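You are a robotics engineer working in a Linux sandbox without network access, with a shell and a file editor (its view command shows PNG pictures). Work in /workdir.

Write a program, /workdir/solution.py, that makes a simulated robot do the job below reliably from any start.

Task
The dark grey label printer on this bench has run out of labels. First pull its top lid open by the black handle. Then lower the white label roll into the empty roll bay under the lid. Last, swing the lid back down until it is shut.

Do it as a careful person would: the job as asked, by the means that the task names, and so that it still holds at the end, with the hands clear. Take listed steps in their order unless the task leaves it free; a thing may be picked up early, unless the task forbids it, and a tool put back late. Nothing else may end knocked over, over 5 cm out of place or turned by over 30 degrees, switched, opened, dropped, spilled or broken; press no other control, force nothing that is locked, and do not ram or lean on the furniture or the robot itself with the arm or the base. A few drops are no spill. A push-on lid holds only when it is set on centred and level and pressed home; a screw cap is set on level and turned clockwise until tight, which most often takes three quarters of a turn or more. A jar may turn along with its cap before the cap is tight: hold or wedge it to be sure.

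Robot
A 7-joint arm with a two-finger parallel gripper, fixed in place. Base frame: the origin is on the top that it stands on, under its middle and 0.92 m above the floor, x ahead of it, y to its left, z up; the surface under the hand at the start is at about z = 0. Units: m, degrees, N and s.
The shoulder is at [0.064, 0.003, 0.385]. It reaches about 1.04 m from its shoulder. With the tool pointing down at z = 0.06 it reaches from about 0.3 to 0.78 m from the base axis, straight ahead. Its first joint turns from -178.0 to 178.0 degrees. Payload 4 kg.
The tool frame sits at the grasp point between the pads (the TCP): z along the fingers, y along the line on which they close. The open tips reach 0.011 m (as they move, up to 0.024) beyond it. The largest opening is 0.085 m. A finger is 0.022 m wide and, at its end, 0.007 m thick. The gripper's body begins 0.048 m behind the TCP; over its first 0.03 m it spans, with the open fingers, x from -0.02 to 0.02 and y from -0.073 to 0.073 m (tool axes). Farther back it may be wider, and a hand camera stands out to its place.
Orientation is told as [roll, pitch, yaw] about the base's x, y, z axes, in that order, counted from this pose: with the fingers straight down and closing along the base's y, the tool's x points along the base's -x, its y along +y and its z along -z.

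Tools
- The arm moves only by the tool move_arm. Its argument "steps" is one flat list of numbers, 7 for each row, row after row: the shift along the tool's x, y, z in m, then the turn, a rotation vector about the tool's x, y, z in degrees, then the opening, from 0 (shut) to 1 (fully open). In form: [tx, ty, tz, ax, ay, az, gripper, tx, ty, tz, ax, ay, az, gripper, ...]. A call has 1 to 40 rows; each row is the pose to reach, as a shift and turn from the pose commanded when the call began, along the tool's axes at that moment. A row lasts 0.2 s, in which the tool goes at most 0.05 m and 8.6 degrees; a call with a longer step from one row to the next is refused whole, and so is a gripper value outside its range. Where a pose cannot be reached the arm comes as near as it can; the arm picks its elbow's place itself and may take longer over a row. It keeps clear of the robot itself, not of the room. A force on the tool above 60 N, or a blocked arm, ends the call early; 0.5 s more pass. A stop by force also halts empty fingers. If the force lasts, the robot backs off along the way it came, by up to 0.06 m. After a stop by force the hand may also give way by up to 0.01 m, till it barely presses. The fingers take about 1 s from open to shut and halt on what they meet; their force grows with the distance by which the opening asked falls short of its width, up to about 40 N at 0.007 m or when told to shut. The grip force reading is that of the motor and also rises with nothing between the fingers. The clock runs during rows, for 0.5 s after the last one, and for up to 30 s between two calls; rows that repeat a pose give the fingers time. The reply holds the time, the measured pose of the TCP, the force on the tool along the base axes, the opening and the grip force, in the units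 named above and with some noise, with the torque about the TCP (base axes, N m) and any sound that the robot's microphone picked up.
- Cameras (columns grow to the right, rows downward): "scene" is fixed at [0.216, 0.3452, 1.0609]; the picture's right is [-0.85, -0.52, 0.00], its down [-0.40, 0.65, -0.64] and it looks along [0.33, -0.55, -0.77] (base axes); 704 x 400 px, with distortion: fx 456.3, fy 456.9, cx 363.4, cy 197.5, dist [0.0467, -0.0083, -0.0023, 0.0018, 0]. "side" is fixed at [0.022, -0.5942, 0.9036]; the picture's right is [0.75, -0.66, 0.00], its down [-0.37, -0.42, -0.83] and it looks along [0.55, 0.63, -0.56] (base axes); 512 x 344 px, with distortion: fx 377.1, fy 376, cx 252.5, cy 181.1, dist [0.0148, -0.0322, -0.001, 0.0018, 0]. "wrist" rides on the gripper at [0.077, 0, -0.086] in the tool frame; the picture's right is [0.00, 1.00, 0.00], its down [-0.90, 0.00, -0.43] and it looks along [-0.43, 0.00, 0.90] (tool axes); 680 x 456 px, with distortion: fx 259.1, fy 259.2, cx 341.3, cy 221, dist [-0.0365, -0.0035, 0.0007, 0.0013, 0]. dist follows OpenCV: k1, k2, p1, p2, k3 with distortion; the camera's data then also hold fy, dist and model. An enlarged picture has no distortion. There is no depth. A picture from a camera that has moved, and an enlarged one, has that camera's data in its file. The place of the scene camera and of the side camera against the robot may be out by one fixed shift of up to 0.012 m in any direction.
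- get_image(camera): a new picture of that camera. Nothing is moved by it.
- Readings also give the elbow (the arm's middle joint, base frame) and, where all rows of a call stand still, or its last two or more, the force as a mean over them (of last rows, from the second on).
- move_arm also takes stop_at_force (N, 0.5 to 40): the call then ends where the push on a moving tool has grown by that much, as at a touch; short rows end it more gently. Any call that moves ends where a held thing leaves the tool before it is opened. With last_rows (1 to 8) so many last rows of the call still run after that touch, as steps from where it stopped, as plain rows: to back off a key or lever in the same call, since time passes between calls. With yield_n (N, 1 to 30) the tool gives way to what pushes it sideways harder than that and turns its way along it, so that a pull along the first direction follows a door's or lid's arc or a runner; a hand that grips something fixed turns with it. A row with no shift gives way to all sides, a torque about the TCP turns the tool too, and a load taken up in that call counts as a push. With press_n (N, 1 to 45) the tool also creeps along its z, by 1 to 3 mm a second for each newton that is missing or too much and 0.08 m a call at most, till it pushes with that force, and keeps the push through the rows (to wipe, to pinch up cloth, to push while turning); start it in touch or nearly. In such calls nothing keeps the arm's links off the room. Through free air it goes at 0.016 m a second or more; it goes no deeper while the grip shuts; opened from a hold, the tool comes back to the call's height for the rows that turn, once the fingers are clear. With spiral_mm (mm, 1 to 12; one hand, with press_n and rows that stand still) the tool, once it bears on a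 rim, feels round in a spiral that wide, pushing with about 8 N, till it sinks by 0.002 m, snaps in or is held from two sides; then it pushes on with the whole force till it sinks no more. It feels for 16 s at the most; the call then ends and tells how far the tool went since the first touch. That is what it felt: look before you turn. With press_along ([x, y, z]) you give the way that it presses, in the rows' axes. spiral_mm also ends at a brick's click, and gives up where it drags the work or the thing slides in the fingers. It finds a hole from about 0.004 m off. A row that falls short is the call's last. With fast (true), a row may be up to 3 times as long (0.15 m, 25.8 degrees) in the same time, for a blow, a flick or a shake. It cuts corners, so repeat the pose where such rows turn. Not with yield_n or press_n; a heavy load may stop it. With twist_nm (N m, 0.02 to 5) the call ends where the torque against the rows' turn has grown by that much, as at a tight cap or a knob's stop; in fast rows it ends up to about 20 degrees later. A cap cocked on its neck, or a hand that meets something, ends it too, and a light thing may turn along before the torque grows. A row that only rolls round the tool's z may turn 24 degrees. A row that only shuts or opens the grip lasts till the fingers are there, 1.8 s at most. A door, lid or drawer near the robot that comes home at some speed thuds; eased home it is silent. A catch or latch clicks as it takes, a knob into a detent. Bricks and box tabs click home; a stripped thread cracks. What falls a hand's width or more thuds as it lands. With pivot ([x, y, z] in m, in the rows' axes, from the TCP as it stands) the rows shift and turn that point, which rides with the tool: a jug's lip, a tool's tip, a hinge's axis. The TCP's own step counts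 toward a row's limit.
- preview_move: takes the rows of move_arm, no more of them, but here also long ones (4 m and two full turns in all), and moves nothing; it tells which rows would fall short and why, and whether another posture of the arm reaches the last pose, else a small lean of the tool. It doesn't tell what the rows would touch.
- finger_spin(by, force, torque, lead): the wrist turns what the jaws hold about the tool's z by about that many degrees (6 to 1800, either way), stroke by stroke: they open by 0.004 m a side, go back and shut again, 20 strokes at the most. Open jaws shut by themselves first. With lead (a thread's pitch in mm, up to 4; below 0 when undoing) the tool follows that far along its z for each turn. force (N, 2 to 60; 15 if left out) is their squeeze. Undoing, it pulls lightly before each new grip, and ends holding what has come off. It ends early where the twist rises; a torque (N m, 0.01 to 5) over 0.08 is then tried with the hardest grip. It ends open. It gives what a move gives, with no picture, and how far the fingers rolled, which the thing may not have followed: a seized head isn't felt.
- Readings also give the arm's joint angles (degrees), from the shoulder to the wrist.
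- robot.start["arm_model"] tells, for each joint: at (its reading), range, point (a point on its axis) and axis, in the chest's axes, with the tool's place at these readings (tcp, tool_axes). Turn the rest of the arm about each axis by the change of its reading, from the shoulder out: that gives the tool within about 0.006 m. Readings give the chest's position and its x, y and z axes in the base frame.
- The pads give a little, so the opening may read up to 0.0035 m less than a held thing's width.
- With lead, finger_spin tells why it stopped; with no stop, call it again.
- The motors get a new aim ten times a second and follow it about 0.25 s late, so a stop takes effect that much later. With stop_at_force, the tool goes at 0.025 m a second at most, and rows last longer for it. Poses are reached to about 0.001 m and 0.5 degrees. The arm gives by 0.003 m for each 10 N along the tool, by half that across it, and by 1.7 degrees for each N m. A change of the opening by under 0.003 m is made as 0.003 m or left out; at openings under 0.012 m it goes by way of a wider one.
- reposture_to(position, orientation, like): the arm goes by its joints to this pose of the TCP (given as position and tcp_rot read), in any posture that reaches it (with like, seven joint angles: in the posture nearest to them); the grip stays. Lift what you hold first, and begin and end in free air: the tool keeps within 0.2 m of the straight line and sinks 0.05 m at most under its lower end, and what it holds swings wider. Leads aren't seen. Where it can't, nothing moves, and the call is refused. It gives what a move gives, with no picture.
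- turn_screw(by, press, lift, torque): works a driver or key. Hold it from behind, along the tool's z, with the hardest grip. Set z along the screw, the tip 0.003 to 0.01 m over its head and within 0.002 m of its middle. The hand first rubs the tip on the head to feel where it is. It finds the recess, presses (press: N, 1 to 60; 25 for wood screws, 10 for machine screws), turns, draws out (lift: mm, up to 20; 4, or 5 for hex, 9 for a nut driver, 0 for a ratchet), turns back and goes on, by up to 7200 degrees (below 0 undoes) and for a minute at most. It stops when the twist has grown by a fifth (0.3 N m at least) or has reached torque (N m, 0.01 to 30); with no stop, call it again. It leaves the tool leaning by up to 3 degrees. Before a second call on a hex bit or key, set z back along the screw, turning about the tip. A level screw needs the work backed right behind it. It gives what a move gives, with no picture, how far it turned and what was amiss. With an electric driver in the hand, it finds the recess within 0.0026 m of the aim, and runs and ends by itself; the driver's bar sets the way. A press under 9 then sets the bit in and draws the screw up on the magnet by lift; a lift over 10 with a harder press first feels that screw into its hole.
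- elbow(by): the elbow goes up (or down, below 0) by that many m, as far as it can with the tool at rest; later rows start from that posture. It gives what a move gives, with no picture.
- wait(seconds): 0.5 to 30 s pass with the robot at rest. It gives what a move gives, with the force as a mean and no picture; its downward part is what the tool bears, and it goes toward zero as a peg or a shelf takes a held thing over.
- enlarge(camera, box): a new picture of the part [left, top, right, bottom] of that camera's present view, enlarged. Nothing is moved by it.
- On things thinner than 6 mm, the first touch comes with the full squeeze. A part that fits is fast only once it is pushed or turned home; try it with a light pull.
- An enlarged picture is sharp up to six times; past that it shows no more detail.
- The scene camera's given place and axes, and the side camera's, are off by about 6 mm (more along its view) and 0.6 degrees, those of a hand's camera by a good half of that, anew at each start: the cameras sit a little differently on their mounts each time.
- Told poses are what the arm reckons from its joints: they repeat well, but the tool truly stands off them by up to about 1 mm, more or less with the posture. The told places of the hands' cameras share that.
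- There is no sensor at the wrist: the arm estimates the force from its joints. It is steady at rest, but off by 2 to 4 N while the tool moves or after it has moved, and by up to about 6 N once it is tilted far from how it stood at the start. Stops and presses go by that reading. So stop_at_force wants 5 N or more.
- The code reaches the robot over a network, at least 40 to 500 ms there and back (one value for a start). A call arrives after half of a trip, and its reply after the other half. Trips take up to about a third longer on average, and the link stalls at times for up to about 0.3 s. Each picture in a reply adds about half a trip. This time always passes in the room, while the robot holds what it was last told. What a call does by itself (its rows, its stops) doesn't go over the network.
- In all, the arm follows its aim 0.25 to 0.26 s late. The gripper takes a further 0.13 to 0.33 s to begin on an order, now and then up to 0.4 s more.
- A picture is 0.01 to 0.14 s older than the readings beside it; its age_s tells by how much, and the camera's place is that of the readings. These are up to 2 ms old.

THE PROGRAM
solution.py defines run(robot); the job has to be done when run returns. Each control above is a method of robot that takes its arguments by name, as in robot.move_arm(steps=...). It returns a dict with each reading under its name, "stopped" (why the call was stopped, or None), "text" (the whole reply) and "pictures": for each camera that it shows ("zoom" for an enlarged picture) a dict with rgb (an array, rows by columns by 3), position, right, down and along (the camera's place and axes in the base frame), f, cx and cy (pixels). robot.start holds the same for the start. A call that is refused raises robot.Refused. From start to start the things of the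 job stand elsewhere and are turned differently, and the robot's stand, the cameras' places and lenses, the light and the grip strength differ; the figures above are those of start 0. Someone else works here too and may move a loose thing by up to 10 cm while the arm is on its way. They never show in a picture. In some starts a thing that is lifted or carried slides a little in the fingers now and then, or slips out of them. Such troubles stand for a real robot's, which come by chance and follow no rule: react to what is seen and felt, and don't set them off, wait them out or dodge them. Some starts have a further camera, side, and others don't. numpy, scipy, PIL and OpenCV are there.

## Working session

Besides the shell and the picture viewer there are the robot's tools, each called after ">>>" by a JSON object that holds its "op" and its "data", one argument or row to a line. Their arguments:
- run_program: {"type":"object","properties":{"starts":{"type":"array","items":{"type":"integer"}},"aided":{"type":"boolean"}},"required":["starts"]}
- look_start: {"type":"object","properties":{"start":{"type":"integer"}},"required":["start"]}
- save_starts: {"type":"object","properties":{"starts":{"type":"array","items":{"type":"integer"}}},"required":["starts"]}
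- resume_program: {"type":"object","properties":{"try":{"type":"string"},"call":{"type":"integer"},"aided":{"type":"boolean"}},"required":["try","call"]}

Start 0 reads:
t: 0.0
position: [0.3696, 0.0671, 0.6295]
tcp_rot: [0.0, 0.2, 0.0]
force: [0.0, 0.0, 0.0]
torque: [0.0, 0.0, 0.0]
opening: 0.0851
finger_force: 0.0
joint angles: [127.1, -15.2, 89.4, 61.7, 17.1, 117.6, 150.3]
elbow: [0.1319, -0.0759, 0.7929]
chest position: [-0.0, 0.0001, 0.3848]
chest axes: [[1.0, -0.0002, 0.0], [0.0002, 1.0, 0.0], [0.0, 0.0, 1.0]]
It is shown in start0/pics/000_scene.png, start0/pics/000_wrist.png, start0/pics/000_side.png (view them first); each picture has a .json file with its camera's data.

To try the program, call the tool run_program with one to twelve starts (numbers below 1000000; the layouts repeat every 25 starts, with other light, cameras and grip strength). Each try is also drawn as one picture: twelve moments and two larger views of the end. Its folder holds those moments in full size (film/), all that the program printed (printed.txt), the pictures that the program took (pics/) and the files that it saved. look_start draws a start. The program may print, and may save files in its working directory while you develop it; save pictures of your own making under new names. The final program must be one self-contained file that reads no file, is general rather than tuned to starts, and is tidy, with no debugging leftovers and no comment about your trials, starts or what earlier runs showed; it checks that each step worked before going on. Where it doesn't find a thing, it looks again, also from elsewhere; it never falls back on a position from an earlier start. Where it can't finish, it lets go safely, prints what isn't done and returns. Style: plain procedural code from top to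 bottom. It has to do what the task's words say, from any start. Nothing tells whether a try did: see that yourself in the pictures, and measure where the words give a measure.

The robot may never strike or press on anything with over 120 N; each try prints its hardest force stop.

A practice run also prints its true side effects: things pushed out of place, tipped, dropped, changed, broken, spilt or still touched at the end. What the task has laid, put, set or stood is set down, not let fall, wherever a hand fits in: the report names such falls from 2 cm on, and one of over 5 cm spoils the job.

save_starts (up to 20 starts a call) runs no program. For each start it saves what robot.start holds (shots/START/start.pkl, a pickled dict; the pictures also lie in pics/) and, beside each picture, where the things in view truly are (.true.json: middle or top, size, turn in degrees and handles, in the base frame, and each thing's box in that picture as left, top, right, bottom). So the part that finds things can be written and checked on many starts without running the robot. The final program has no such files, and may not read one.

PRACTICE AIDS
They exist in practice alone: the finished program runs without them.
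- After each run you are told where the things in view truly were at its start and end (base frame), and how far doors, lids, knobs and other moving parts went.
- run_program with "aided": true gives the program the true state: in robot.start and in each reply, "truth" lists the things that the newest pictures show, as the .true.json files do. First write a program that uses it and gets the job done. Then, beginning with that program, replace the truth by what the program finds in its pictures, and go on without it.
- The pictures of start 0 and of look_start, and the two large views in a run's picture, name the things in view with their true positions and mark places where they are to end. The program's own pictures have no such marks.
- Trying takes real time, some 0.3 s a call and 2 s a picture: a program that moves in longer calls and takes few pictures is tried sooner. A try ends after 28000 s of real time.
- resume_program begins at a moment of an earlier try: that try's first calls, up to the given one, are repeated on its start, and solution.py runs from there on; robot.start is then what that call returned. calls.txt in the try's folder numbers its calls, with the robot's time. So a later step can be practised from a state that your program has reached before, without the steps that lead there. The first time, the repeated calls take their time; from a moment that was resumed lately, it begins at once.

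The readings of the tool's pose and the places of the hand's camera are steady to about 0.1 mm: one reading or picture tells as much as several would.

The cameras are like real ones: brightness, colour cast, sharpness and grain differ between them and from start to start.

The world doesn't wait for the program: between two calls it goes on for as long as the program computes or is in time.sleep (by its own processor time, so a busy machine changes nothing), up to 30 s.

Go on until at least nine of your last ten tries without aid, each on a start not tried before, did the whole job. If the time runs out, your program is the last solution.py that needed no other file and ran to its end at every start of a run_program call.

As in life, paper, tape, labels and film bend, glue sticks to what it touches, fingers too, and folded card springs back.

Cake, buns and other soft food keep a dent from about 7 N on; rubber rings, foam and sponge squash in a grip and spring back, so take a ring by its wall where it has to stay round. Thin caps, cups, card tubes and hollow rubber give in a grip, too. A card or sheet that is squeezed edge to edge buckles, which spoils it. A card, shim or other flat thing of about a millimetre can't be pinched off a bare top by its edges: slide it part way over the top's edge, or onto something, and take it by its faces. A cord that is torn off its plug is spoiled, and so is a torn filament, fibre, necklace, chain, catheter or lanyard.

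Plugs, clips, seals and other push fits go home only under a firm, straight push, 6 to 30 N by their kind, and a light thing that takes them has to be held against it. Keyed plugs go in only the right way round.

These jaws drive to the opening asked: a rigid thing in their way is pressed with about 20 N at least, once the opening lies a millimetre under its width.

```bash
cd /workdir; ls -laR . | head -50; cat start0/pics/*.json; nproc; free -g; python3 -V; python3 -c "import cv2, scipy, numpy; print(cv2.__version__, scipy.__version__, numpy.__version__)"; pip list 2>/dev/null
```

```text
.:
total 16
drwxr-xr-x  4 agent agent 4096 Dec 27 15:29 .
drwxr-xr-x 22 root  root  4096 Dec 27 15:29 ..
drwxr-xr-x  2 agent agent 4096 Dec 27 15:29 pics
drwxr-xr-x  3 agent agent 4096 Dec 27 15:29 start0

./pics:
total 8
drwxr-xr-x 2 agent agent 4096 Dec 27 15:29 .
drwxr-xr-x 4 agent agent 4096 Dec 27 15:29 ..

./start0:
total 12
drwxr-xr-x 3 agent agent 4096 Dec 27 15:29 .
drwxr-xr-x 4 agent agent 4096 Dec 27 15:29 ..
drwxr-xr-x 2 agent agent 4096 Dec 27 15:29 pics

./start0/pics:
total 1036
drwxr-xr-x 2 agent agent   4096 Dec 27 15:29 .
drwxr-xr-x 3 agent agent   4096 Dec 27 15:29 ..
-rw-r--r-- 1 agent agent    277 Jan  1  1970 000_scene.json
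-rw-r--r-- 1 agent agent 430453 Jan  1  1970 000_scene.png
-rw-r--r-- 1 agent agent    276 Jan  1  1970 000_side.json
-rw-r--r-- 1 agent agent 240947 Jan  1  1970 000_side.png
-rw-r--r-- 1 agent agent    271 Jan  1  1970 000_wrist.json
-rw-r--r-- 1 agent agent 360980 Jan  1  1970 000_wrist.png
{"position": [0.216, 0.3452, 1.0609], "right": [-0.8532, -0.5216, 0.0], "down": [-0.4002, 0.6547, -0.6412], "along": [0.3345, -0.5471, -0.7673], "f": 456.3, "cx": 363.4, "cy": 197.5, "fy": 456.9, "dist": [0.0467, -0.0083, -0.0023, 0.0018, 0], "model": "radial", "age_s": 0.091}{"position": [0.022, -0.5942, 0.9036], "right": [0.7523, -0.6588, 0.0], "down": [-0.3666, -0.4187, -0.8308], "along": [0.5473, 0.6251, -0.5565], "f": 377.1, "cx": 252.5, "cy": 181.1, "fy": 376.0, "dist": [0.0148, -0.0322, -0.001, 0.0018, 0], "model": "radial", "age_s": 0.094}{"position": [0.293, 0.067, 0.7156], "right": [0.0003, 1.0, -0.0032], "down": [0.9038, 0.0011, 0.428], "along": [0.428, -0.0031, -0.9038], "f": 259.1, "cx": 341.3, "cy": 221.0, "fy": 259.2, "dist": [-0.0365, -0.0035, 0.0007, 0.0013, 0], "model": "radial", "age_s": 0.098}2
               total        used        free      shared  buff/cache   available
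Mem:               3           0           3           0           0           3
Swap:              0           0           0
Python 3.13.15
4.12.0 1.16.1 2.3.5
```

View /workdir/start0/pics/000_scene.png

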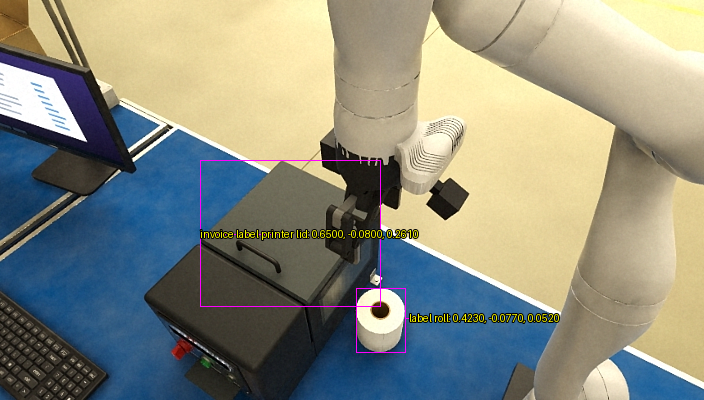

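View /workdir/start0/pics/000_wrist.png

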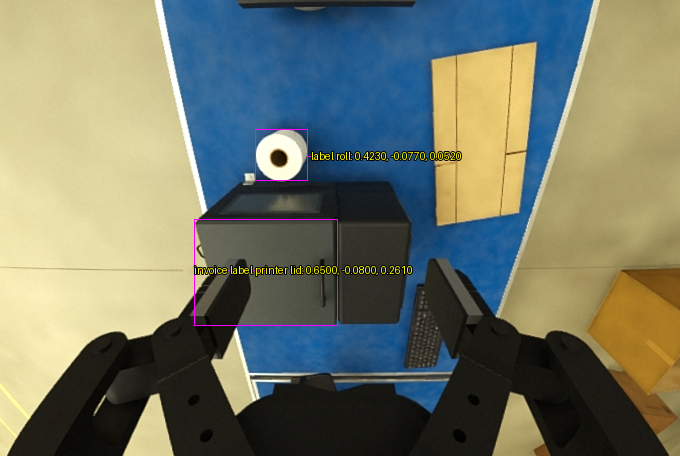

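View /workdir/start0/pics/000_side.png

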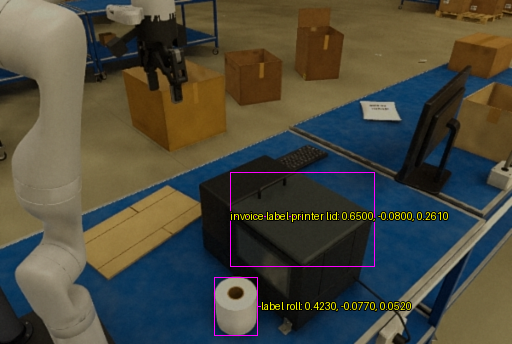

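>>> {"op": "save_starts", "data": {
  "starts": [0,1,2,3,4,5,6,7,8,9,10,11,12]
}}

```text
shots/0: start.pkl, pics/000_scene.true.json, pics/000_wrist.true.json, pics/000_side.true.json
shots/1: start.pkl, pics/000_scene.true.json, pics/000_wrist.true.json, pics/000_side.true.json
shots/2: start.pkl, pics/000_scene.true.json, pics/000_wrist.true.json, pics/000_side.true.json
shots/3: start.pkl, pics/000_scene.true.json, pics/000_wrist.true.json, pics/000_side.true.json
shots/4: start.pkl, pics/000_scene.true.json, pics/000_wrist.true.json, pics/000_side.true.json
shots/5: start.pkl, pics/000_scene.true.json, pics/000_wrist.true.json, pics/000_side.true.json
shots/6: start.pkl, pics/000_scene.true.json, pics/000_wrist.true.json, pics/000_side.true.json
shots/7: start.pkl, pics/000_scene.true.json, pics/000_wrist.true.json, pics/000_side.true.json
shots/8: start.pkl, pics/000_scene.true.json, pics/000_wrist.true.json, pics/000_side.true.json
shots/9: start.pkl, pics/000_scene.true.json, pics/000_wrist.true.json, pics/000_side.true.json
shots/10: start.pkl, pics/000_scene.true.json, pics/000_wrist.true.json, pics/000_side.true.json
shots/11: start.pkl, pics/000_scene.true.json, pics/000_wrist.true.json, pics/000_side.true.json
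shots/12: start.pkl, pics/000_scene.true.json, pics/000_wrist.true.json, pics/000_side.true.json
```

```bash
cd /workdir; ls -R shots/0; cat shots/0/pics/*.true.json; python3 - <<'E'
import pickle,json
d=pickle.load(open('shots/0/start.pkl','rb'))
for k,v in d.items():
    if k=='pictures':
        for c,p in v.items(): print(c,{a:(b if a!='rgb' else b.shape) for a,b in p.items()})
    else: print(k,v)
for s in range(13):
    d=pickle.load(open(f'shots/{s}/start.pkl','rb'))
    print(s,d['position'],d['tcp_rot'],list(d['pictures']))
    for t in json.load(open(f'shots/{s}/pics/000_wrist.true.json')): print('   ',t)
E
```

```text
shots/0:
pics
start.pkl

shots/0/pics:
000_scene.json
000_scene.png
000_scene.true.json
000_side.json
000_side.png
000_side.true.json
000_wrist.json
000_wrist.png
000_wrist.true.json
{"time_s": 0.0, "things": [{"name": "invoice label printer lid", "centre": [0.65, -0.08, 0.261], "handles": [[0.65, 0.03, 0.3]], "moves": "turns", "axis": [1.0, 0.0, 0.0], "pivot": [0.65, -0.22, 0.27], "now": -0.0, "shut_open": [0.0, 100.0], "box": [200, 160, 380, 306]}, {"name": "label roll", "centre": [0.423, -0.077, 0.052], "size": [0.11, 0.11, 0.104], "yaw": 135.0, "tilt": 0, "foot_top_z": [0.0, 0.104], "box": [356, 288, 405, 352]}]}{"time_s": 0.0, "things": [{"name": "invoice label printer lid", "centre": [0.65, -0.08, 0.261], "handles": [[0.65, 0.03, 0.3]], "moves": "turns", "axis": [1.0, 0.0, 0.0], "pivot": [0.65, -0.22, 0.27], "now": -0.0, "shut_open": [0.0, 100.0], "box": [230, 172, 374, 266]}, {"name": "label roll", "centre": [0.423, -0.077, 0.052], "size": [0.11, 0.11, 0.104], "yaw": 135.0, "tilt": 0, "foot_top_z": [0.0, 0.104], "box": [214, 277, 257, 335]}]}{"time_s": 0.0, "things": [{"name": "invoice label printer lid", "centre": [0.65, -0.08, 0.261],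 "handles": [[0.65, 0.03, 0.3]], "moves": "turns", "axis": [1.0, 0.0, 0.0], "pivot": [0.65, -0.22, 0.27], "now": -0.0, "shut_open": [0.0, 100.0], "box": [194, 219, 337, 325]}, {"name": "label roll", "centre": [0.423, -0.077, 0.052], "size": [0.11, 0.11, 0.104], "yaw": 135.0, "tilt": 0, "foot_top_z": [0.0, 0.104], "box": [255, 129, 307, 180]}]}stopped None
text t: 0.0
position: [0.3696, 0.0671, 0.6295]
tcp_rot: [0.0, 0.2, 0.0]
force: [0.0, 0.0, 0.0]
torque: [0.0, 0.0, 0.0]
opening: 0.0851
finger_force: 0.0
joint angles: [127.1, -15.2, 89.4, 61.7, 17.1, 117.6, 150.3]
elbow: [0.1319, -0.0759, 0.7929]
chest position: [-0.0, 0.0001, 0.3848]
chest axes: [[1.0, -0.0002, 0.0], [0.0002, 1.0, 0.0], [0.0, 0.0, 1.0]]
t 0.0
position [0.3696, 0.0671, 0.6295]
tcp_rot [0.0, 0.2, 0.0]
force [0.0, 0.0, 0.0]
torque [0.0, 0.0, 0.0]
opening 0.0851
finger_force 0.0
joint angles [127.1, -15.2, 89.4, 61.7, 17.1, 117.6, 150.3]
elbow [0.1319, -0.0759, 0.7929]
chest position [-0.0, 0.0001, 0.3848]
chest axes [[1.0, -0.0002, 0.0], [0.0002, 1.0, 0.0], [0.0, 0.0, 1.0]]
scene {'position': array([0.216 , 0.3452, 1.0609]), 'right': array([-0.8532, -0.5216,  0.    ]), 'down': array([-0.4002,  0.6547, -0.6412]), 'along': array([ 0.3345, -0.5471, -0.7673]), 'f': 456.3, 'cx': 363.4, 'cy': 197.5, 'fy': 456.9, 'dist': array([ 0.0467, -0.0083, -0.0023,  0.0018,  0.    ]), 'model': 'radial', 'age_s': 0.091, 'rgb': (400, 704, 3)}
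wrist {'position': array([0.293 , 0.067 , 0.7156]), 'right': array([ 3.0e-04,  1.0e+00, -3.2e-03]), 'down': array([0.9038, 0.0011, 0.428 ]), 'along': array([ 0.428 , -0.0031, -0.9038]), 'f': 259.1, 'cx': 341.3, 'cy': 221.0, 'fy': 259.2, 'dist': array([-0.0365, -0.0035,  0.0007,  0.0013,  0.    ]), 'model': 'radial', 'age_s': 0.098, 'rgb': (456, 680, 3)}
side {'position': array([ 0.022 , -0.5942,  0.9036]), 'right': array([ 0.7523, -0.6588,  0.    ]), 'down': array([-0.3666, -0.4187, -0.8308]), 'along': array([ 0.5473,  0.6251, -0.5565]), 'f': 377.1, 'cx': 252.5, 'cy': 181.1, 'fy': 376.0, 'dist': array([ 0.0148, -0.0322, -0.001 ,  0.0018,  0.    ]), 'model': 'radial', 'age_s': 0.094, 'rgb': (344, 512, 3)}
arm_model {'at': [127.06, -15.17, 89.36, 61.72, 17.06, 117.57, 150.31], 'range': [[-175.0, 175.0], [-126.0, 126.0], [-175.0, 175.0], [2.0, 145.0], [-175.0, 175.0], [-117.0, 117.0], [-175.0, 175.0]], 'point': [[0.06, 0.0, -0.1283], [0.0643, 0.0032, 0.0], [0.1026, -0.0369, 0.2031], [0.132, -0.0759, 0.4078], [0.2891, 0.0205, 0.5053], [0.3707, 0.0672, 0.554], [0.37, 0.0673, 0.3866]], 'axis': [[0.0, 0.0, 1.0], [-0.798, -0.6027, 0.0], [-0.1577, 0.2089, -0.9651], [-0.5906, 0.7634, 0.2617], [-0.7717, -0.4394, -0.4599], [-0.4953, 0.8687, 0.0012], [0.0035, 0.0006, 1.0]], 'slides': [False, False, False, False, False, False, False], 'tcp': [0.3695, 0.0672, 0.2445], 'tool_axes': [[-1.0, 0.0, 0.0035], [0.0, 1.0, -0.0006], [-0.0035, -0.0006, -1.0]]}
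0 [0.3696, 0.0671, 0.6295] [0.0, 0.2, 0.0] ['scene', 'wrist', 'side']
    time_s
    things
1 [0.2079, 0.3137, 0.63] [0.0, 0.0, 0.0] ['scene', 'wrist', 'side']
    time_s
    things
2 [0.3532, 0.1292, 0.6302] [0.0, -0.1, 0.0] ['scene', 'wrist', 'side']
    time_s
    things
3 [0.3366, 0.1669, 0.6306] [-0.1, 0.0, 0.1] ['scene', 'wrist', 'side']
    time_s
    things
4 [0.3683, 0.0749, 0.6302] [0.0, -0.1, 0.0] ['scene', 'wrist', 'side']
    time_s
    things
5 [0.3515, 0.1336, 0.6303] [0.0, -0.2, 0.0] ['scene', 'wrist', 'side']
    time_s
    things
6 [0.3669, -0.0819, 0.6305] [0.0, 0.0, 0.1] ['scene', 'wrist', 'side']
    time_s
    things
7 [0.3503, 0.1379, 0.63] [0.0, 0.0, 0.0] ['scene', 'wrist', 'side']
    time_s
    things
8 [0.3755, -0.022, 0.6298] [0.0, 0.0, -0.1] ['scene', 'wrist', 'side']
    time_s
    things
9 [0.2045, 0.3158, 0.63] [0.0, 0.0, 0.1] ['scene', 'wrist', 'side']
    time_s
    things
10 [0.2076, 0.3139, 0.6307] [0.1, -0.1, 0.1] ['scene', 'wrist', 'side']
    time_s
    things
11 [0.3741, 0.0408, 0.6302] [0.0, -0.1, 0.0] ['scene', 'wrist', 'side']
    time_s
    things
12 [0.3744, 0.0455, 0.6304] [0.2, -0.2, 0.1] ['scene', 'wrist', 'side']
    time_s
    things
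```

```bash
cd /workdir; python3 - <<'E'
import pickle,json,cv2,numpy as np
for s in range(13):
    d=pickle.load(open(f'shots/{s}/start.pkl','rb'))
    print(s,d['position'],d['joint angles'],d['chest position'],d['arm_model']['point'][0], d['pictures']['scene']['position'], d['pictures']['scene']['rgb'].shape,d['pictures']['wrist']['rgb'].shape,d['pictures']['wrist']['f'])
    seen=set()
    for c in ['wrist','scene','side']:
      for t in json.load(open(f'shots/{s}/pics/000_{c}.true.json'))['things']:
        if t['name'] in seen: continue
        seen.add(t['name'])
        t.pop('box'); print('   ',c,t)
for c,(w,h) in dict(wrist=(510,342),scene=(528,300)).items():
    ims=[cv2.resize(cv2.imread(f'shots/{s}/pics/000_{c}.png'),(w,h),interpolation=cv2.INTER_AREA) for s in range(1,13)]
    cv2.imwrite(f'/tmp/m_{c}.png',np.vstack([np.hstack(ims[i*3:i*3+3]) for i in range(4)]))
E
```

```text
0 [0.3696, 0.0671, 0.6295] [127.1, -15.2, 89.4, 61.7, 17.1, 117.6, 150.3] [-0.0, 0.0001, 0.3848] [0.06, 0.0, -0.1283] [0.216  0.3452 1.0609] (400, 704, 3) (456, 680, 3) 259.1
    wrist {'name': 'invoice label printer lid', 'centre': [0.65, -0.08, 0.261], 'handles': [[0.65, 0.03, 0.3]], 'moves': 'turns', 'axis': [1.0, 0.0, 0.0], 'pivot': [0.65, -0.22, 0.27], 'now': -0.0, 'shut_open': [0.0, 100.0]}
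    wrist {'name': 'label roll', 'centre': [0.423, -0.077, 0.052], 'size': [0.11, 0.11, 0.104], 'yaw': 135.0, 'tilt': 0, 'foot_top_z': [0.0, 0.104]}
1 [0.2079, 0.3137, 0.63] [69.4, 8.7, 6.6, 55.2, -1.1, 116.2, 116.6] [-0.0001, -0.0001, 0.385] [0.06, 0.0, -0.1283] [ 0.5371 -0.6778  1.3797] (400, 704, 3) (456, 680, 3) 259.1
    wrist {'name': 'invoice label printer lid', 'centre': [0.516, 0.403, 0.261], 'handles': [[0.438, 0.481, 0.3]], 'moves': 'turns', 'axis': [0.71, 0.71, 0.0], 'pivot': [0.615, 0.304, 0.27], 'now': -0.0, 'shut_open': [0.0, 100.0]}
    wrist {'name': 'label roll', 'centre': [0.29, -0.13, 0.052], 'size': [0.11, 0.11, 0.104], 'yaw': -123.0, 'tilt': 0, 'foot_top_z': [0.0, 0.104]}
2 [0.3532, 0.1292, 0.6302] [-3.3, 6.8, -33.0, 58.5, 4.1, 115.6, 152.2] [-0.0002, 0.0, 0.3847] [0.06, 0.0, -0.1283] [ 1.0716 -0.1664  0.8744] (400, 704, 3) (456, 680, 3) 259.1
    wrist {'name': 'invoice label printer lid', 'centre': [0.587, 0.191, 0.261], 'handles': [[0.509, 0.269, 0.3]], 'moves': 'turns', 'axis': [0.71, 0.71, 0.0], 'pivot': [0.686, 0.092, 0.27], 'now': -0.0, 'shut_open': [0.0, 100.0]}
    wrist {'name': 'label roll', 'centre': [0.324, 0.058, 0.052], 'size': [0.11, 0.11, 0.104], 'yaw': -71.0, 'tilt': 0, 'foot_top_z': [0.0, 0.104]}
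3 [0.3366, 0.1669, 0.6306] [23.7, 5.8, -8.8, 58.6, 1.1, 115.8, 148.1] [0.0001, 0.0003, 0.3847] [0.06, 0.0, -0.1283] [0.879  0.4335 1.0466] (400, 704, 3) (456, 680, 3) 259.1
    wrist {'name': 'invoice label printer lid', 'centre': [0.445, 0.304, 0.261], 'handles': [[0.368, 0.226, 0.3]], 'moves': 'turns', 'axis': [-0.71, 0.71, 0.0], 'pivot': [0.545, 0.403, 0.27], 'now': -0.0, 'shut_open': [0.0, 100.0]}
    wrist {'name': 'label roll', 'centre': [0.685, 0.15, 0.052], 'size': [0.11, 0.11, 0.104], 'yaw': -170.0, 'tilt': 0, 'foot_top_z': [0.0, 0.104]}
4 [0.3683, 0.0749, 0.6302] [128.2, -15.1, 89.1, 61.6, 17.1, 117.5, 148.9] [0.0, 0.0, 0.385] [0.06, 0.0, -0.1283] [ 0.6127 -0.4763  1.0417] (400, 704, 3) (456, 680, 3) 259.1
    wrist {'name': 'invoice label printer lid', 'centre': [0.657, 0.191, 0.261], 'handles': [[0.58, 0.269, 0.3]], 'moves': 'turns', 'axis': [0.71, 0.71, 0.0], 'pivot': [0.757, 0.092, 0.27], 'now': -0.0, 'shut_open': [0.0, 100.0]}
    wrist {'name': 'label roll', 'centre': [0.515, -0.106, 0.052], 'size': [0.11, 0.11, 0.104], 'yaw': 125.0, 'tilt': 0, 'foot_top_z': [0.0, 0.104]}
5 [0.3515, 0.1336, 0.6303] [0.9, 6.4, -28.8, 58.7, 3.5, 115.5, 152.0] [0.0002, -0.0001, 0.3847] [0.06, 0.0, -0.1283] [ 0.8369 -0.588   0.9637] (400, 704, 3) (456, 680, 3) 259.1
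    wrist {'name': 'invoice label printer lid', 'centre': [0.53, 0.1, 0.261], 'handles': [[0.42, 0.1, 0.3]], 'moves': 'turns', 'axis': [0.0, 1.0, 0.0], 'pivot': [0.67, 0.1, 0.27], 'now': -0.0, 'shut_open': [0.0, 100.0]}
    wrist {'name': 'label roll', 'centre': [0.571, -0.28, 0.052], 'size': [0.11, 0.11, 0.104], 'yaw': 158.0, 'tilt': 0, 'foot_top_z': [0.0, 0.104]}
6 [0.3669, -0.0819, 0.6305] [30.2, 5.0, 53.4, 61.1, -4.5, 115.8, -158.8] [-0.0, -0.0, 0.3847] [0.06, 0.0, -0.1283] [-0.0516 -1.1463  1.0621] (400, 704, 3) (456, 680, 3) 259.1
    wrist {'name': 'invoice label printer lid', 'centre': [0.516, -0.233, 0.261], 'handles': [[0.438, -0.156, 0.3]], 'moves': 'turns', 'axis': [0.71, 0.71, 0.0], 'pivot': [0.615, -0.332, 0.27], 'now': -0.0, 'shut_open': [0.0, 100.0]}
    wrist {'name': 'label roll', 'centre': [0.008, -0.814, 0.052], 'size': [0.11, 0.11, 0.104], 'yaw': -9.0, 'tilt': 0, 'foot_top_z': [0.0, 0.104]}
7 [0.3503, 0.1379, 0.63] [7.3, 6.1, -21.8, 58.7, 2.5, 115.6, 152.1] [-0.0, 0.0, 0.3849] [0.06, 0.0, -0.1283] [ 0.9743 -0.0413  1.0395] (400, 704, 3) (456, 680, 3) 259.1
    wrist {'name': 'invoice label printer lid', 'centre': [0.445, 0.304, 0.261], 'handles': [[0.368, 0.226, 0.3]], 'moves': 'turns', 'axis': [-0.71, 0.71, 0.0], 'pivot': [0.545, 0.403, 0.27], 'now': -0.0, 'shut_open': [0.0, 100.0]}
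    wrist {'name': 'label roll', 'centre': [0.59, 0.016, 0.052], 'size': [0.11, 0.11, 0.104], 'yaw': 172.0, 'tilt': 0, 'foot_top_z': [0.0, 0.104]}
8 [0.3755, -0.022, 0.6298] [50.6, 5.7, 65.3, 61.7, -5.7, 115.8, -168.0] [-0.0, -0.0, 0.3848] [0.06, 0.0, -0.1283] [0.9406 0.2037 1.0173] (400, 704, 3) (456, 680, 3) 259.1
    wrist {'name': 'invoice label printer lid', 'centre': [0.545, -0.375, 0.261], 'handles': [[0.622, -0.297, 0.3]], 'moves': 'turns', 'axis': [0.71, -0.71, 0.0], 'pivot': [0.446, -0.474, 0.27], 'now': -0.0, 'shut_open': [0.0, 100.0]}
    wrist {'name': 'label roll', 'centre': [0.382, 0.069, 0.052], 'size': [0.11, 0.11, 0.104], 'yaw': 30.0, 'tilt': 0, 'foot_top_z': [0.0, 0.104]}
9 [0.2045, 0.3158, 0.63] [69.8, 8.8, 6.2, 55.0, -1.1, 116.2, 116.0] [-0.0, 0.0001, 0.3847] [0.06, 0.0, -0.1283] [ 0.5136 -0.4348  1.0822] (400, 704, 3) (456, 680, 3) 259.1
    wrist {'name': 'invoice label printer lid', 'centre': [0.445, 0.304, 0.261], 'handles': [[0.368, 0.226, 0.3]], 'moves': 'turns', 'axis': [-0.71, 0.71, 0.0], 'pivot': [0.544, 0.403, 0.27], 'now': -0.0, 'shut_open': [0.0, 100.0]}Traceback (most recent call last):
  File "<stdin>", line 10, in <module>
KeyError: 'box'
```

View /tmp/m_wrist.png

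```text
The path /tmp/m_wrist.png does not exist. Please provide a valid path.
```

View /tmp/m_scene.png

```text
The path /tmp/m_scene.png does not exist. Please provide a valid path.
```

```bash
cd /workdir; python3 - <<'E'
import pickle,json,cv2,numpy as np
for s in range(9,13):
    d=pickle.load(open(f'shots/{s}/start.pkl','rb'))
    print(s,d['position'],d['joint angles'],d['chest position'],d['arm_model']['point'][0], d['pictures']['scene']['position'], d['pictures']['scene']['rgb'].shape,d['pictures']['wrist']['rgb'].shape,d['pictures']['wrist']['f'])
    seen=set()
    for c in ['wrist','scene','side']:
      for t in json.load(open(f'shots/{s}/pics/000_{c}.true.json'))['things']:
        if t['name'] in seen: continue
        seen.add(t['name'])
        print('   ',c,t)
for c,(w,h) in dict(wrist=(510,342),scene=(528,300),side=(512,344)).items():
    ims=[cv2.resize(cv2.imread(f'shots/{s}/pics/000_{c}.png'),(w,h),interpolation=cv2.INTER_AREA) for s in range(1,13)]
    cv2.imwrite(f'/tmp/m_{c}.png',np.vstack([np.hstack(ims[i*3:i*3+3]) for i in range(4)]))
E
```

```text
9 [0.2045, 0.3158, 0.63] [69.8, 8.8, 6.2, 55.0, -1.1, 116.2, 116.0] [-0.0, 0.0001, 0.3847] [0.06, 0.0, -0.1283] [ 0.5136 -0.4348  1.0822] (400, 704, 3) (456, 680, 3) 259.1
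    wrist {'name': 'invoice label printer lid', 'centre': [0.445, 0.304, 0.261], 'handles': [[0.368, 0.226, 0.3]], 'moves': 'turns', 'axis': [-0.71, 0.71, 0.0], 'pivot': [0.544, 0.403, 0.27], 'now': -0.0, 'shut_open': [0.0, 100.0], 'box': [248, 172, 430, 329]}
    wrist {'name': 'label roll', 'centre': [0.745, -0.049, 0.052], 'size': [0.11, 0.11, 0.104], 'yaw': -175.0, 'tilt': 0, 'foot_top_z': [0.0, 0.104]}
10 [0.2076, 0.3139, 0.6307] [67.8, 8.7, 4.2, 54.9, -0.7, 116.3, 116.1] [0.0001, 0.0, 0.3849] [0.06, 0.0, -0.1283] [ 0.2407 -0.478   1.0866] (400, 704, 3) (456, 680, 3) 259.1
    wrist {'name': 'invoice label printer lid', 'centre': [0.445, 0.304, 0.261], 'handles': [[0.368, 0.226, 0.3]], 'moves': 'turns', 'axis': [-0.71, 0.71, 0.0], 'pivot': [0.545, 0.403, 0.27], 'now': -0.0, 'shut_open': [0.0, 100.0], 'box': [247, 172, 429, 330]}
    wrist {'name': 'label roll', 'centre': [0.581, -0.197, 0.052], 'size': [0.11, 0.11, 0.104], 'yaw': -83.0, 'tilt': 0, 'foot_top_z': [0.0, 0.104], 'box': [149, 236, 203, 284]}
11 [0.3741, 0.0408, 0.6302] [121.7, -15.2, 88.7, 61.7, 17.2, 117.5, 155.1] [-0.0, 0.0002, 0.3848] [0.06, 0.0, -0.1283] [ 0.8679 -0.4571  1.0834] (400, 704, 3) (456, 680, 3) 259.1
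    wrist {'name': 'invoice label printer lid', 'centre': [0.304, 0.516, 0.261], 'handles': [[0.226, 0.438, 0.3]], 'moves': 'turns', 'axis': [-0.71, 0.71, 0.0], 'pivot': [0.403, 0.615, 0.27], 'now': -0.0, 'shut_open': [0.0, 100.0], 'box': [503, -51, 717, 214]}
    wrist {'name': 'label roll', 'centre': [0.837, -0.06, 0.052], 'size': [0.11, 0.11, 0.104], 'yaw': -60.0, 'tilt': 0, 'foot_top_z': [0.0, 0.104], 'box': [288, 260, 327, 307]}
12 [0.3744, 0.0455, 0.6304] [122.7, -15.4, 88.5, 61.6, 17.4, 117.4, 154.1] [0.0, -0.0002, 0.3848] [0.06, 0.0, -0.1283] [ 0.7846 -0.1284  1.0779] (400, 704, 3) (456, 680, 3) 259.1
    wrist {'name': 'invoice label printer lid', 'centre': [0.516, 0.333, 0.261], 'handles': [[0.438, 0.41, 0.3]], 'moves': 'turns', 'axis': [0.71, 0.71, 0.0], 'pivot': [0.615, 0.234, 0.27], 'now': -0.0, 'shut_open': [0.0, 100.0], 'box': [385, 120, 575, 297]}
    wrist {'name': 'label roll', 'centre': [0.348, 0.016, 0.052], 'size': [0.11, 0.11, 0.104], 'yaw': 8.0, 'tilt': 0, 'foot_top_z': [0.0, 0.104], 'box': [303, 99, 352, 151]}
```

View /tmp/m_wrist.png

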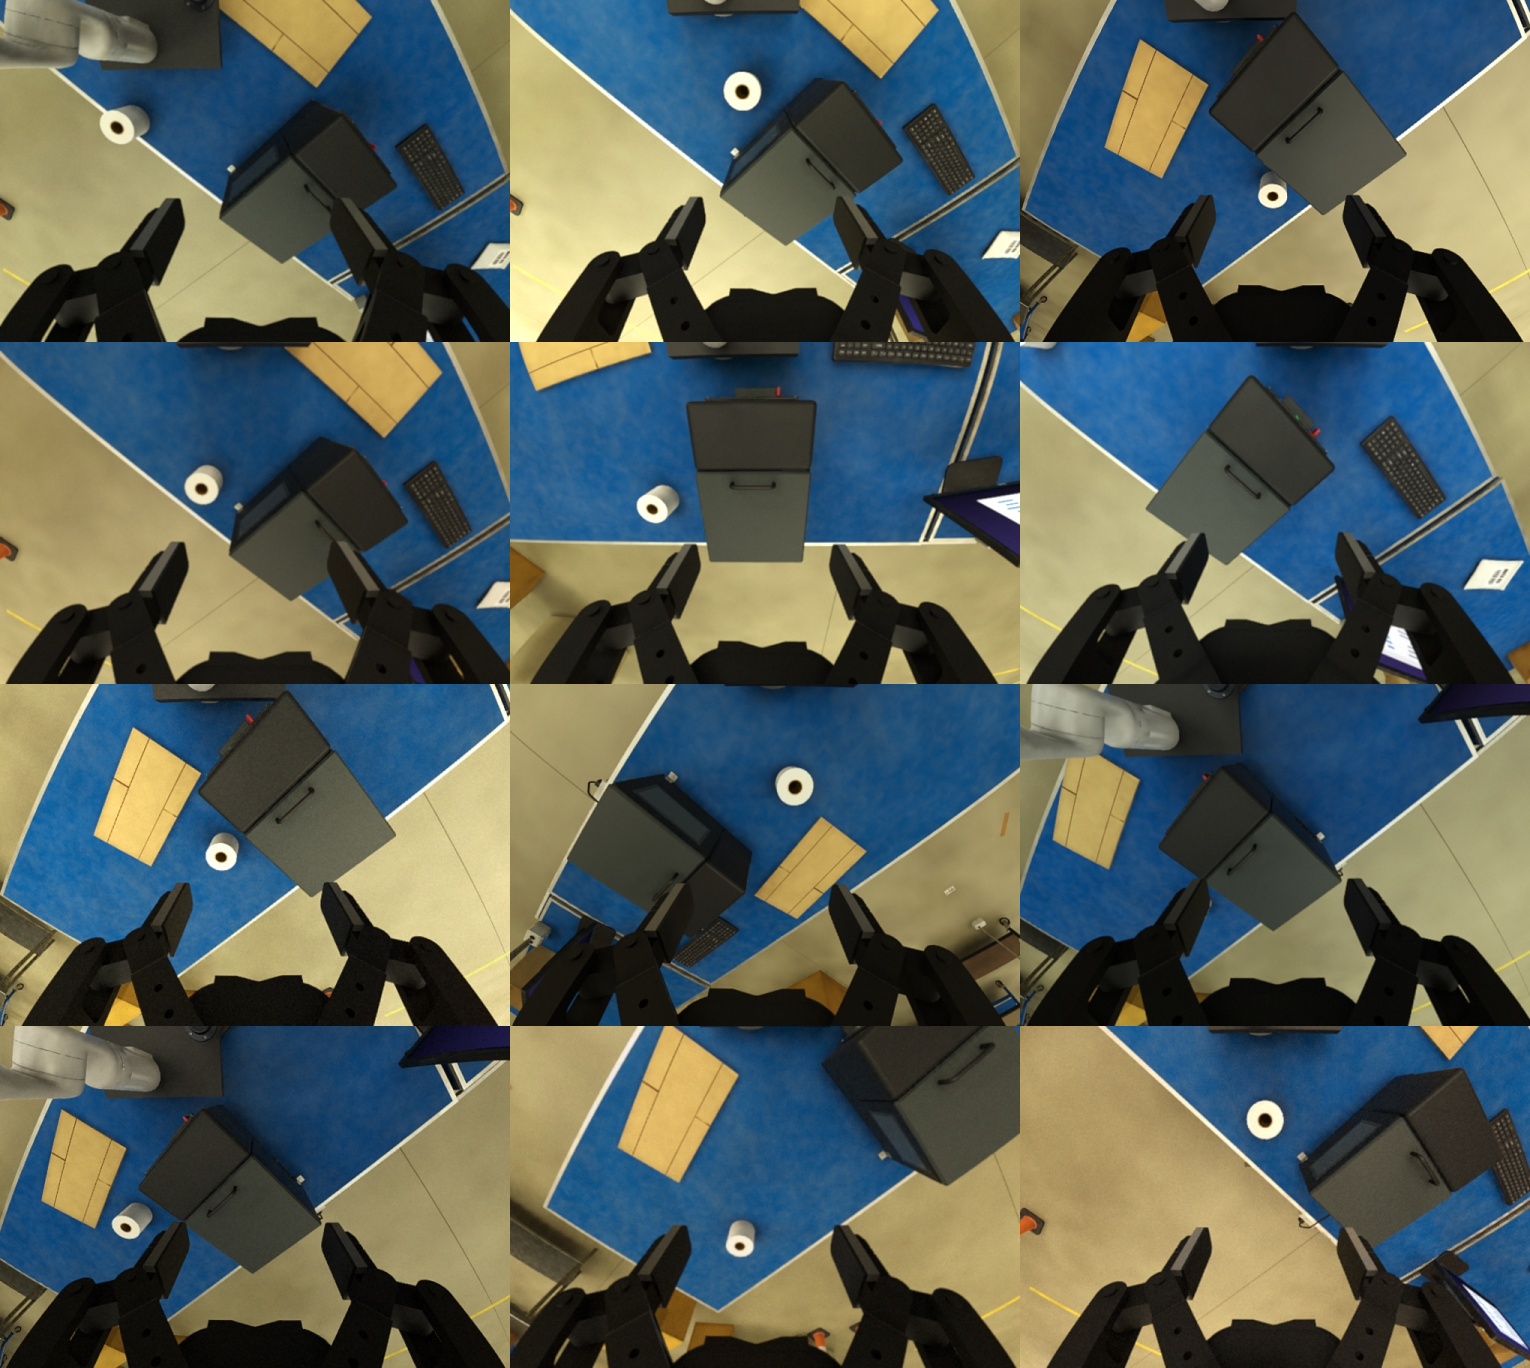

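View /tmp/m_scene.png

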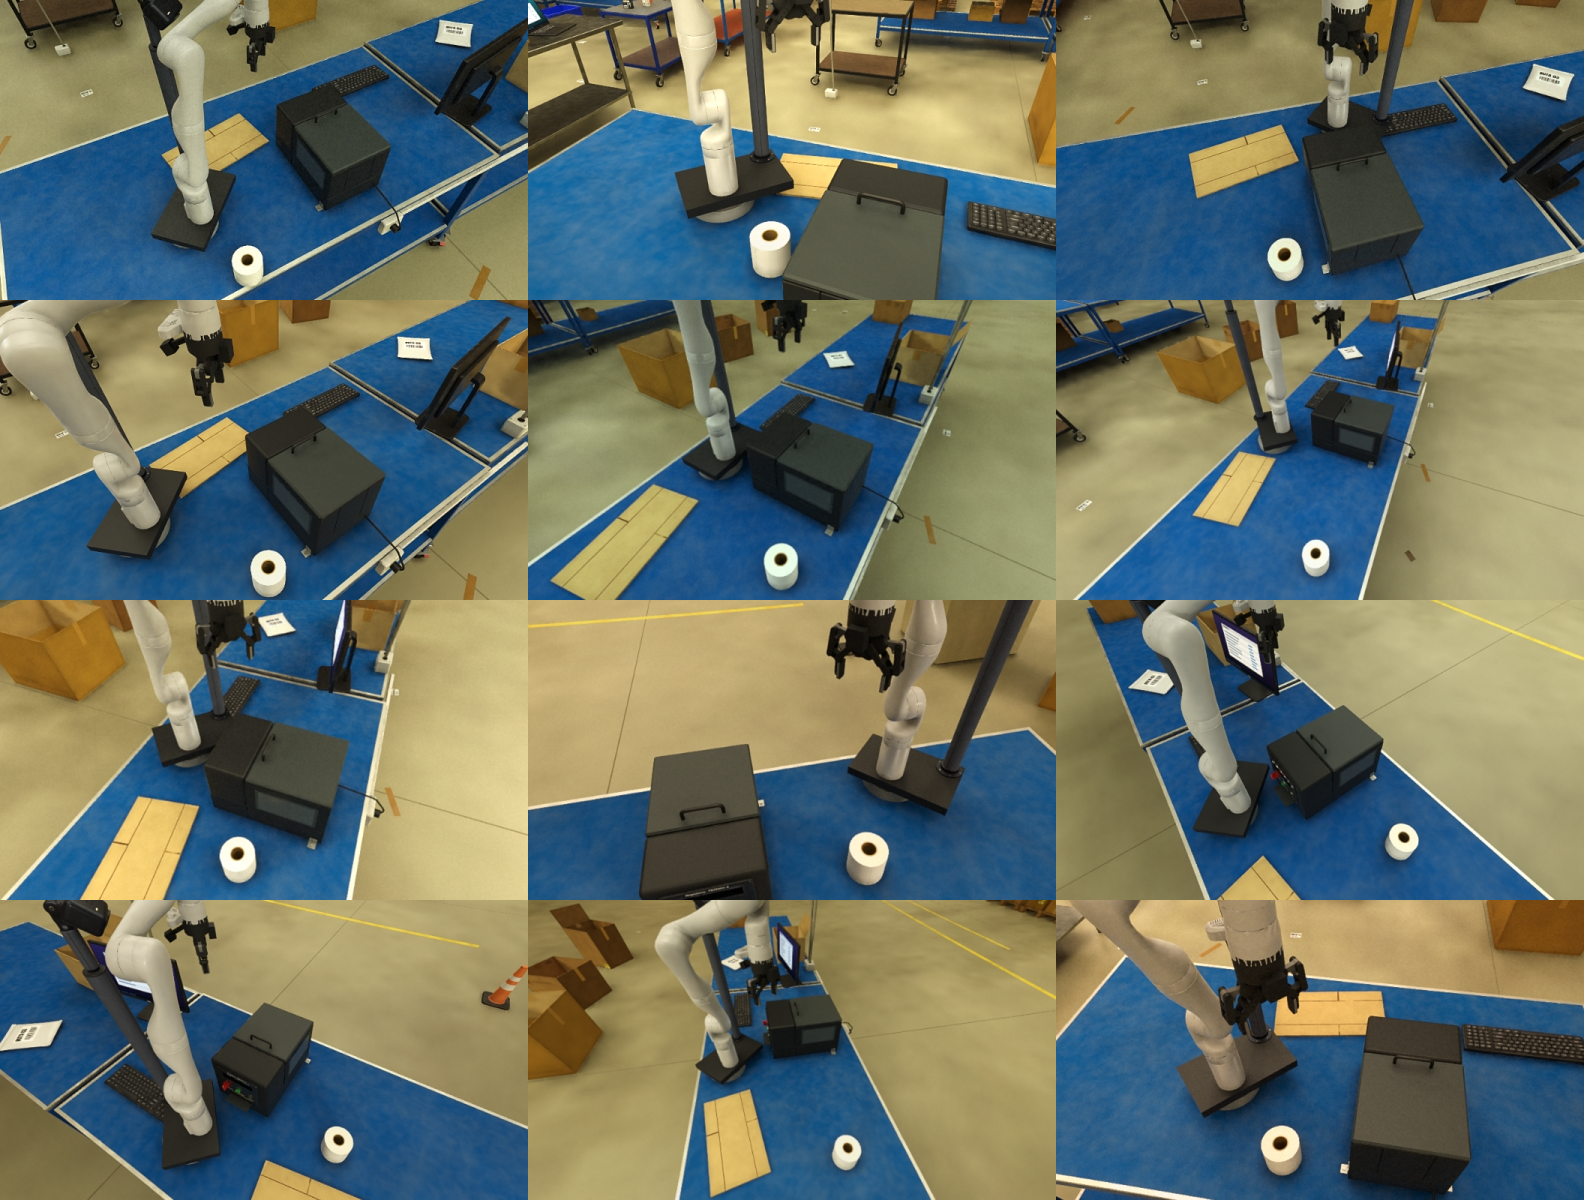

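```bash
mkdir -p /workdir/dev; cd /workdir; cat > dev/lib0.py <<'E'
import numpy as np, cv2, pickle
from scipy.spatial.transform import Rotation as Rot, Slerp
R0=np.diag([-1.,1,-1]); Z=np.array([0,0,1.])
def unit(v): v=np.asarray(v,float); return v/np.linalg.norm(v)
def rot(ax,deg): return Rot.from_rotvec(unit(ax)*np.radians(deg)).as_matrix()
def pose(r): return np.array(r['position'],float), Rot.from_euler('xyz',r['tcp_rot'],degrees=True).as_matrix()@R0
def rpy(R): return Rot.from_matrix(R@R0).as_euler('xyz',degrees=True).tolist()
def frame(z,x):
    z=unit(z); x=unit(x-z*(x@z)); return np.column_stack([x,np.cross(z,x),z])
class S: pass
def show(tag,r):
    print(tag,'| t',r['t'],'p',r['position'],'rot',r['tcp_rot'],'F',r['force'],'T',r['torque'],'op',r['opening'],r['finger_force'],'q',r['joint angles'],'stop',r['stopped'])
    extra={k:v for k,v in r.items() if k not in('t','position','tcp_rot','force','torque','opening','finger_force','joint angles','stopped','text','pictures','elbow','chest position','chest axes','truth')}
    if extra: print('   extra',extra)
    if 'truth' in r and r['truth']:
        th=r['truth']
        print('   truth',[(t['name'][-4:],t.get('now'),t['centre'],t.get('tilt')) for t in (th['things'] if isinstance(th,dict) else th)])
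def follow(robot,poses,grip,step=0.04,ang=7,tag='',**kw):
    p0,R0_=pose(S.r)
    pts=[];pa,Ra=p0,R0_
    for pb,Rb in poses:
        rv=Rot.from_matrix(Ra.T@Rb).as_rotvec()
        n=max(1,int(np.ceil(max(np.linalg.norm(pb-pa)/step,np.degrees(np.linalg.norm(rv))/ang))))
        for i in range(1,n+1): pts.append((pa+(pb-pa)*i/n,Ra@Rot.from_rotvec(rv*i/n).as_matrix()))
        pa,Ra=pb,Rb
    while pts:
        p0,R0_=pose(S.r); ch,pts=pts[:40],pts[40:]
        rows=[]
        for p,R in ch: rows+=list(R0_.T@(p-p0))+list(Rot.from_matrix(R0_.T@R).as_rotvec(degrees=True))+[grip]
        S.r=robot.move_arm(steps=[float(v) for v in rows],**kw); show(tag,S.r)
        if S.r['stopped']: print(S.r['text']); break
    return S.r
def grip(robot,g,n=1):
    S.r=robot.move_arm(steps=[0,0,0,0,0,0,g]*n); show('grip',S.r); return S.r
def truth(r,name):
    th=r['truth']; th=th['things'] if isinstance(th,dict) else th
    return next(t for t in th if name in t['name'])
E
cat > dev/e1.py <<'E'
def run(robot):
    S.r=robot.start
    print(robot.start['truth'])
    lid=truth(S.r,'lid'); roll=truth(S.r,'roll')
    H=np.array(lid['handles'][0]); P=np.array(lid['pivot']); a=unit(lid['axis']); f=np.cross(Z,a)
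    print(H,P,a,f)
    R=frame(-Z,-a)
    r=follow(robot,[(H+Z*0.2,R)],1); print(r['text']); print(list(r['pictures']))
    robot.get_image(camera='wrist')
    r=follow(robot,[(H+Z*0.06,R)],1)
    r=robot.get_image(camera='wrist'); print(r['text'])
    r=robot.enlarge(camera='scene',box=[200,160,380,306]); print(r['text']); print({k:v for k,v in r['pictures']['zoom'].items() if k!='rgb'}, r['pictures']['zoom']['rgb'].shape)
    r=follow(robot,[(H+Z*0.02,R)],0.4)
    r=follow(robot,[(H,R)],0.4,stop_at_force=10)
    grip(robot,0)
    robot.get_image(camera='wrist')
    def at(th,phi): return P+rot(a,th)@(H-P), rot(a,phi)@R
    for th0 in (0,15,30,45):
        follow(robot,[at(t,t*0.4) for t in np.arange(th0+3,th0+15.1,3)],0)
        r=robot.get_image(camera='side'); show('pic',r) if 't' in r and 'position' in r else print(r['text'],r.get('truth'))
    grip(robot,0.35)
    r=robot.wait(seconds=2); show('wait',r)
    r=robot.get_image(camera='scene');print(r['text'],r.get('truth'))
    r=robot.get_image(camera='wrist')
    try:
        print(robot.preview_move(steps=[0,0,-0.5,0,0,0,1]))
    except Exception as e: print(e)
E
cat dev/lib0.py dev/e1.py > solution.py
```

```text
(no output)
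```

>>> {"op": "run_program", "data": {
  "starts": [0],
  "aided": true
}}

```text
start 0: the program ran to its end; ended at 20 s after 22 calls; force stops 0; side effects: none; picture: runs/002_start0/film.png
truly, at the start (base frame, m): invoice label printer lid middle [0.65, -0.08, 0.261], turned to -0.0 degrees (shut 0.0, open 100.0); label roll middle [0.423, -0.077, 0.052], turned 135.0 degrees
truly, at the end (base frame, m): invoice label printer lid middle [0.65, -0.122, 0.37], turned to 49.0 degrees (shut 0.0, open 100.0); label roll middle [0.423, -0.077, 0.052], turned 135.0 degrees; invoice label printer print button middle [0.65, 0.221, 0.151], slid to -0.0 (shut 0.0, open 0.004)
truly, parts that move: invoice label printer lid turns from 0 (shut) to 100 (open) degrees: -0 at the start, -0 to 49 on the way, 49 at the end; invoice label printer print button slides from 0 (shut) to 4 (open) mm: -0 at the start, -0 to -0 on the way, -0 at the end; invoice label printer power switch turns from 0 (shut) to 90 (open) degrees: -0 at the start, -0 to -0 on the way, -0 at the end
me': 'invoice label printer print button', 'centre': [0.65, 0.221, 0.151], 'handles': [[0.65, 0.226, 0.151]], 'moves': 'slides', 'axis': [0.0, -1.0, 0.0], 'now': -0.0, 'shut_open': [0.0, 0.004]}]
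grip | t 17.4 p [0.6502, -0.079, 0.4809] rot [19.7, -0.3, -0.3] F [-2.8, -0.5, -2.2] T [0.23, -0.24, -0.17] op 0.03 0.0 q [152.3, -57.3, 98.5, 18.2, 48.4, 118.6, 176.1] stop None
   extra {'mean force': [-3.22, -0.33, -3.49], "joints allow a turn about the tool's z of": [360.0, 0.0]}
   truth [(' lid', 49.0, [0.65, -0.122, 0.37], None), ('roll', None, [0.423, -0.077, 0.052], 0), ('tton', -0.0, [0.65, 0.221, 0.151], None)]
wait | t 20.0 p [0.6501, -0.079, 0.4807] rot [19.7, -0.3, -0.3] F [-3.0, -0.6, -2.3] T [0.25, -0.26, -0.17] op 0.03 0.0 q [152.3, -57.3, 98.5, 18.2, 48.4, 118.6, 176.1] stop None
   extra {'mean force': [-2.86, -0.5, -2.26]}
   truth [(' lid', 49.0, [0.65, -0.122, 0.37], None), ('roll', None, [0.423, -0.077, 0.052], 0), ('tton', -0.0, [0.65, 0.221, 0.151], None)]
taken [{'name': 'invoice label printer lid', 'centre': [0.65, -0.122, 0.37], 'handles': [[0.65, -0.079, 0.478]], 'moves': 'turns', 'axis': [1.0, 0.0, 0.0], 'pivot': [0.65, -0.22, 0.27], 'now': 49.0, 'shut_open': [0.0, 100.0]}, {'name': 'label roll', 'centre': [0.423, -0.077, 0.052], 'size': [0.11, 0.11, 0.104], 'yaw': 135.0, 'tilt': 0, 'foot_top_z': [0.0, 0.104]}, {'name': 'invoice label printer print button', 'centre': [0.65, 0.221, 0.151], 'handles': [[0.65, 0.226, 0.151]], 'moves': 'slides', 'axis': [0.0, -1.0, 0.0], 'now': -0.0, 'shut_open': [0.0, 0.004]}]
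{'stopped': None, 'text': 'would fall short: row 1 (row 1: joint 6, 7 at its end (1 is at the shoulder); short by 0.497 m and 0.0 degrees; no clear posture reaches the last pose from here)', 'would fall short': 'row 1 (row 1: joint 6, 7 at its end (1 is at the shoulder); short by 0.497 m and 0.0 degrees; no clear posture reaches the last pose from here)', 'truth': [{'name': 'invoice label printer lid', 'centre': [0.65, -0.122, 0.37], 'handles': [[0.65, -0.079, 0.478]], 'moves': 'turns', 'axis': [1.0, 0.0, 0.0], 'pivot': [0.65, -0.22, 0.27], 'now': 49.0, 'shut_open': [0.0, 100.0]}, {'name': 'label roll', 'centre': [0.423, -0.077, 0.052], 'size': [0.11, 0.11, 0.104], 'yaw': 135.0, 'tilt': 0, 'foot_top_z': [0.0, 0.104]}, {'name': 'invoice label printer print button', 'centre': [0.65, 0.221, 0.151], 'handles': [[0.65, 0.226, 0.151]], 'moves': 'slides', 'axis': [0.0, -1.0, 0.0], 'now': -0.0, 'shut_open': [0.0, 0.004]}], 'pictures': {}}
```

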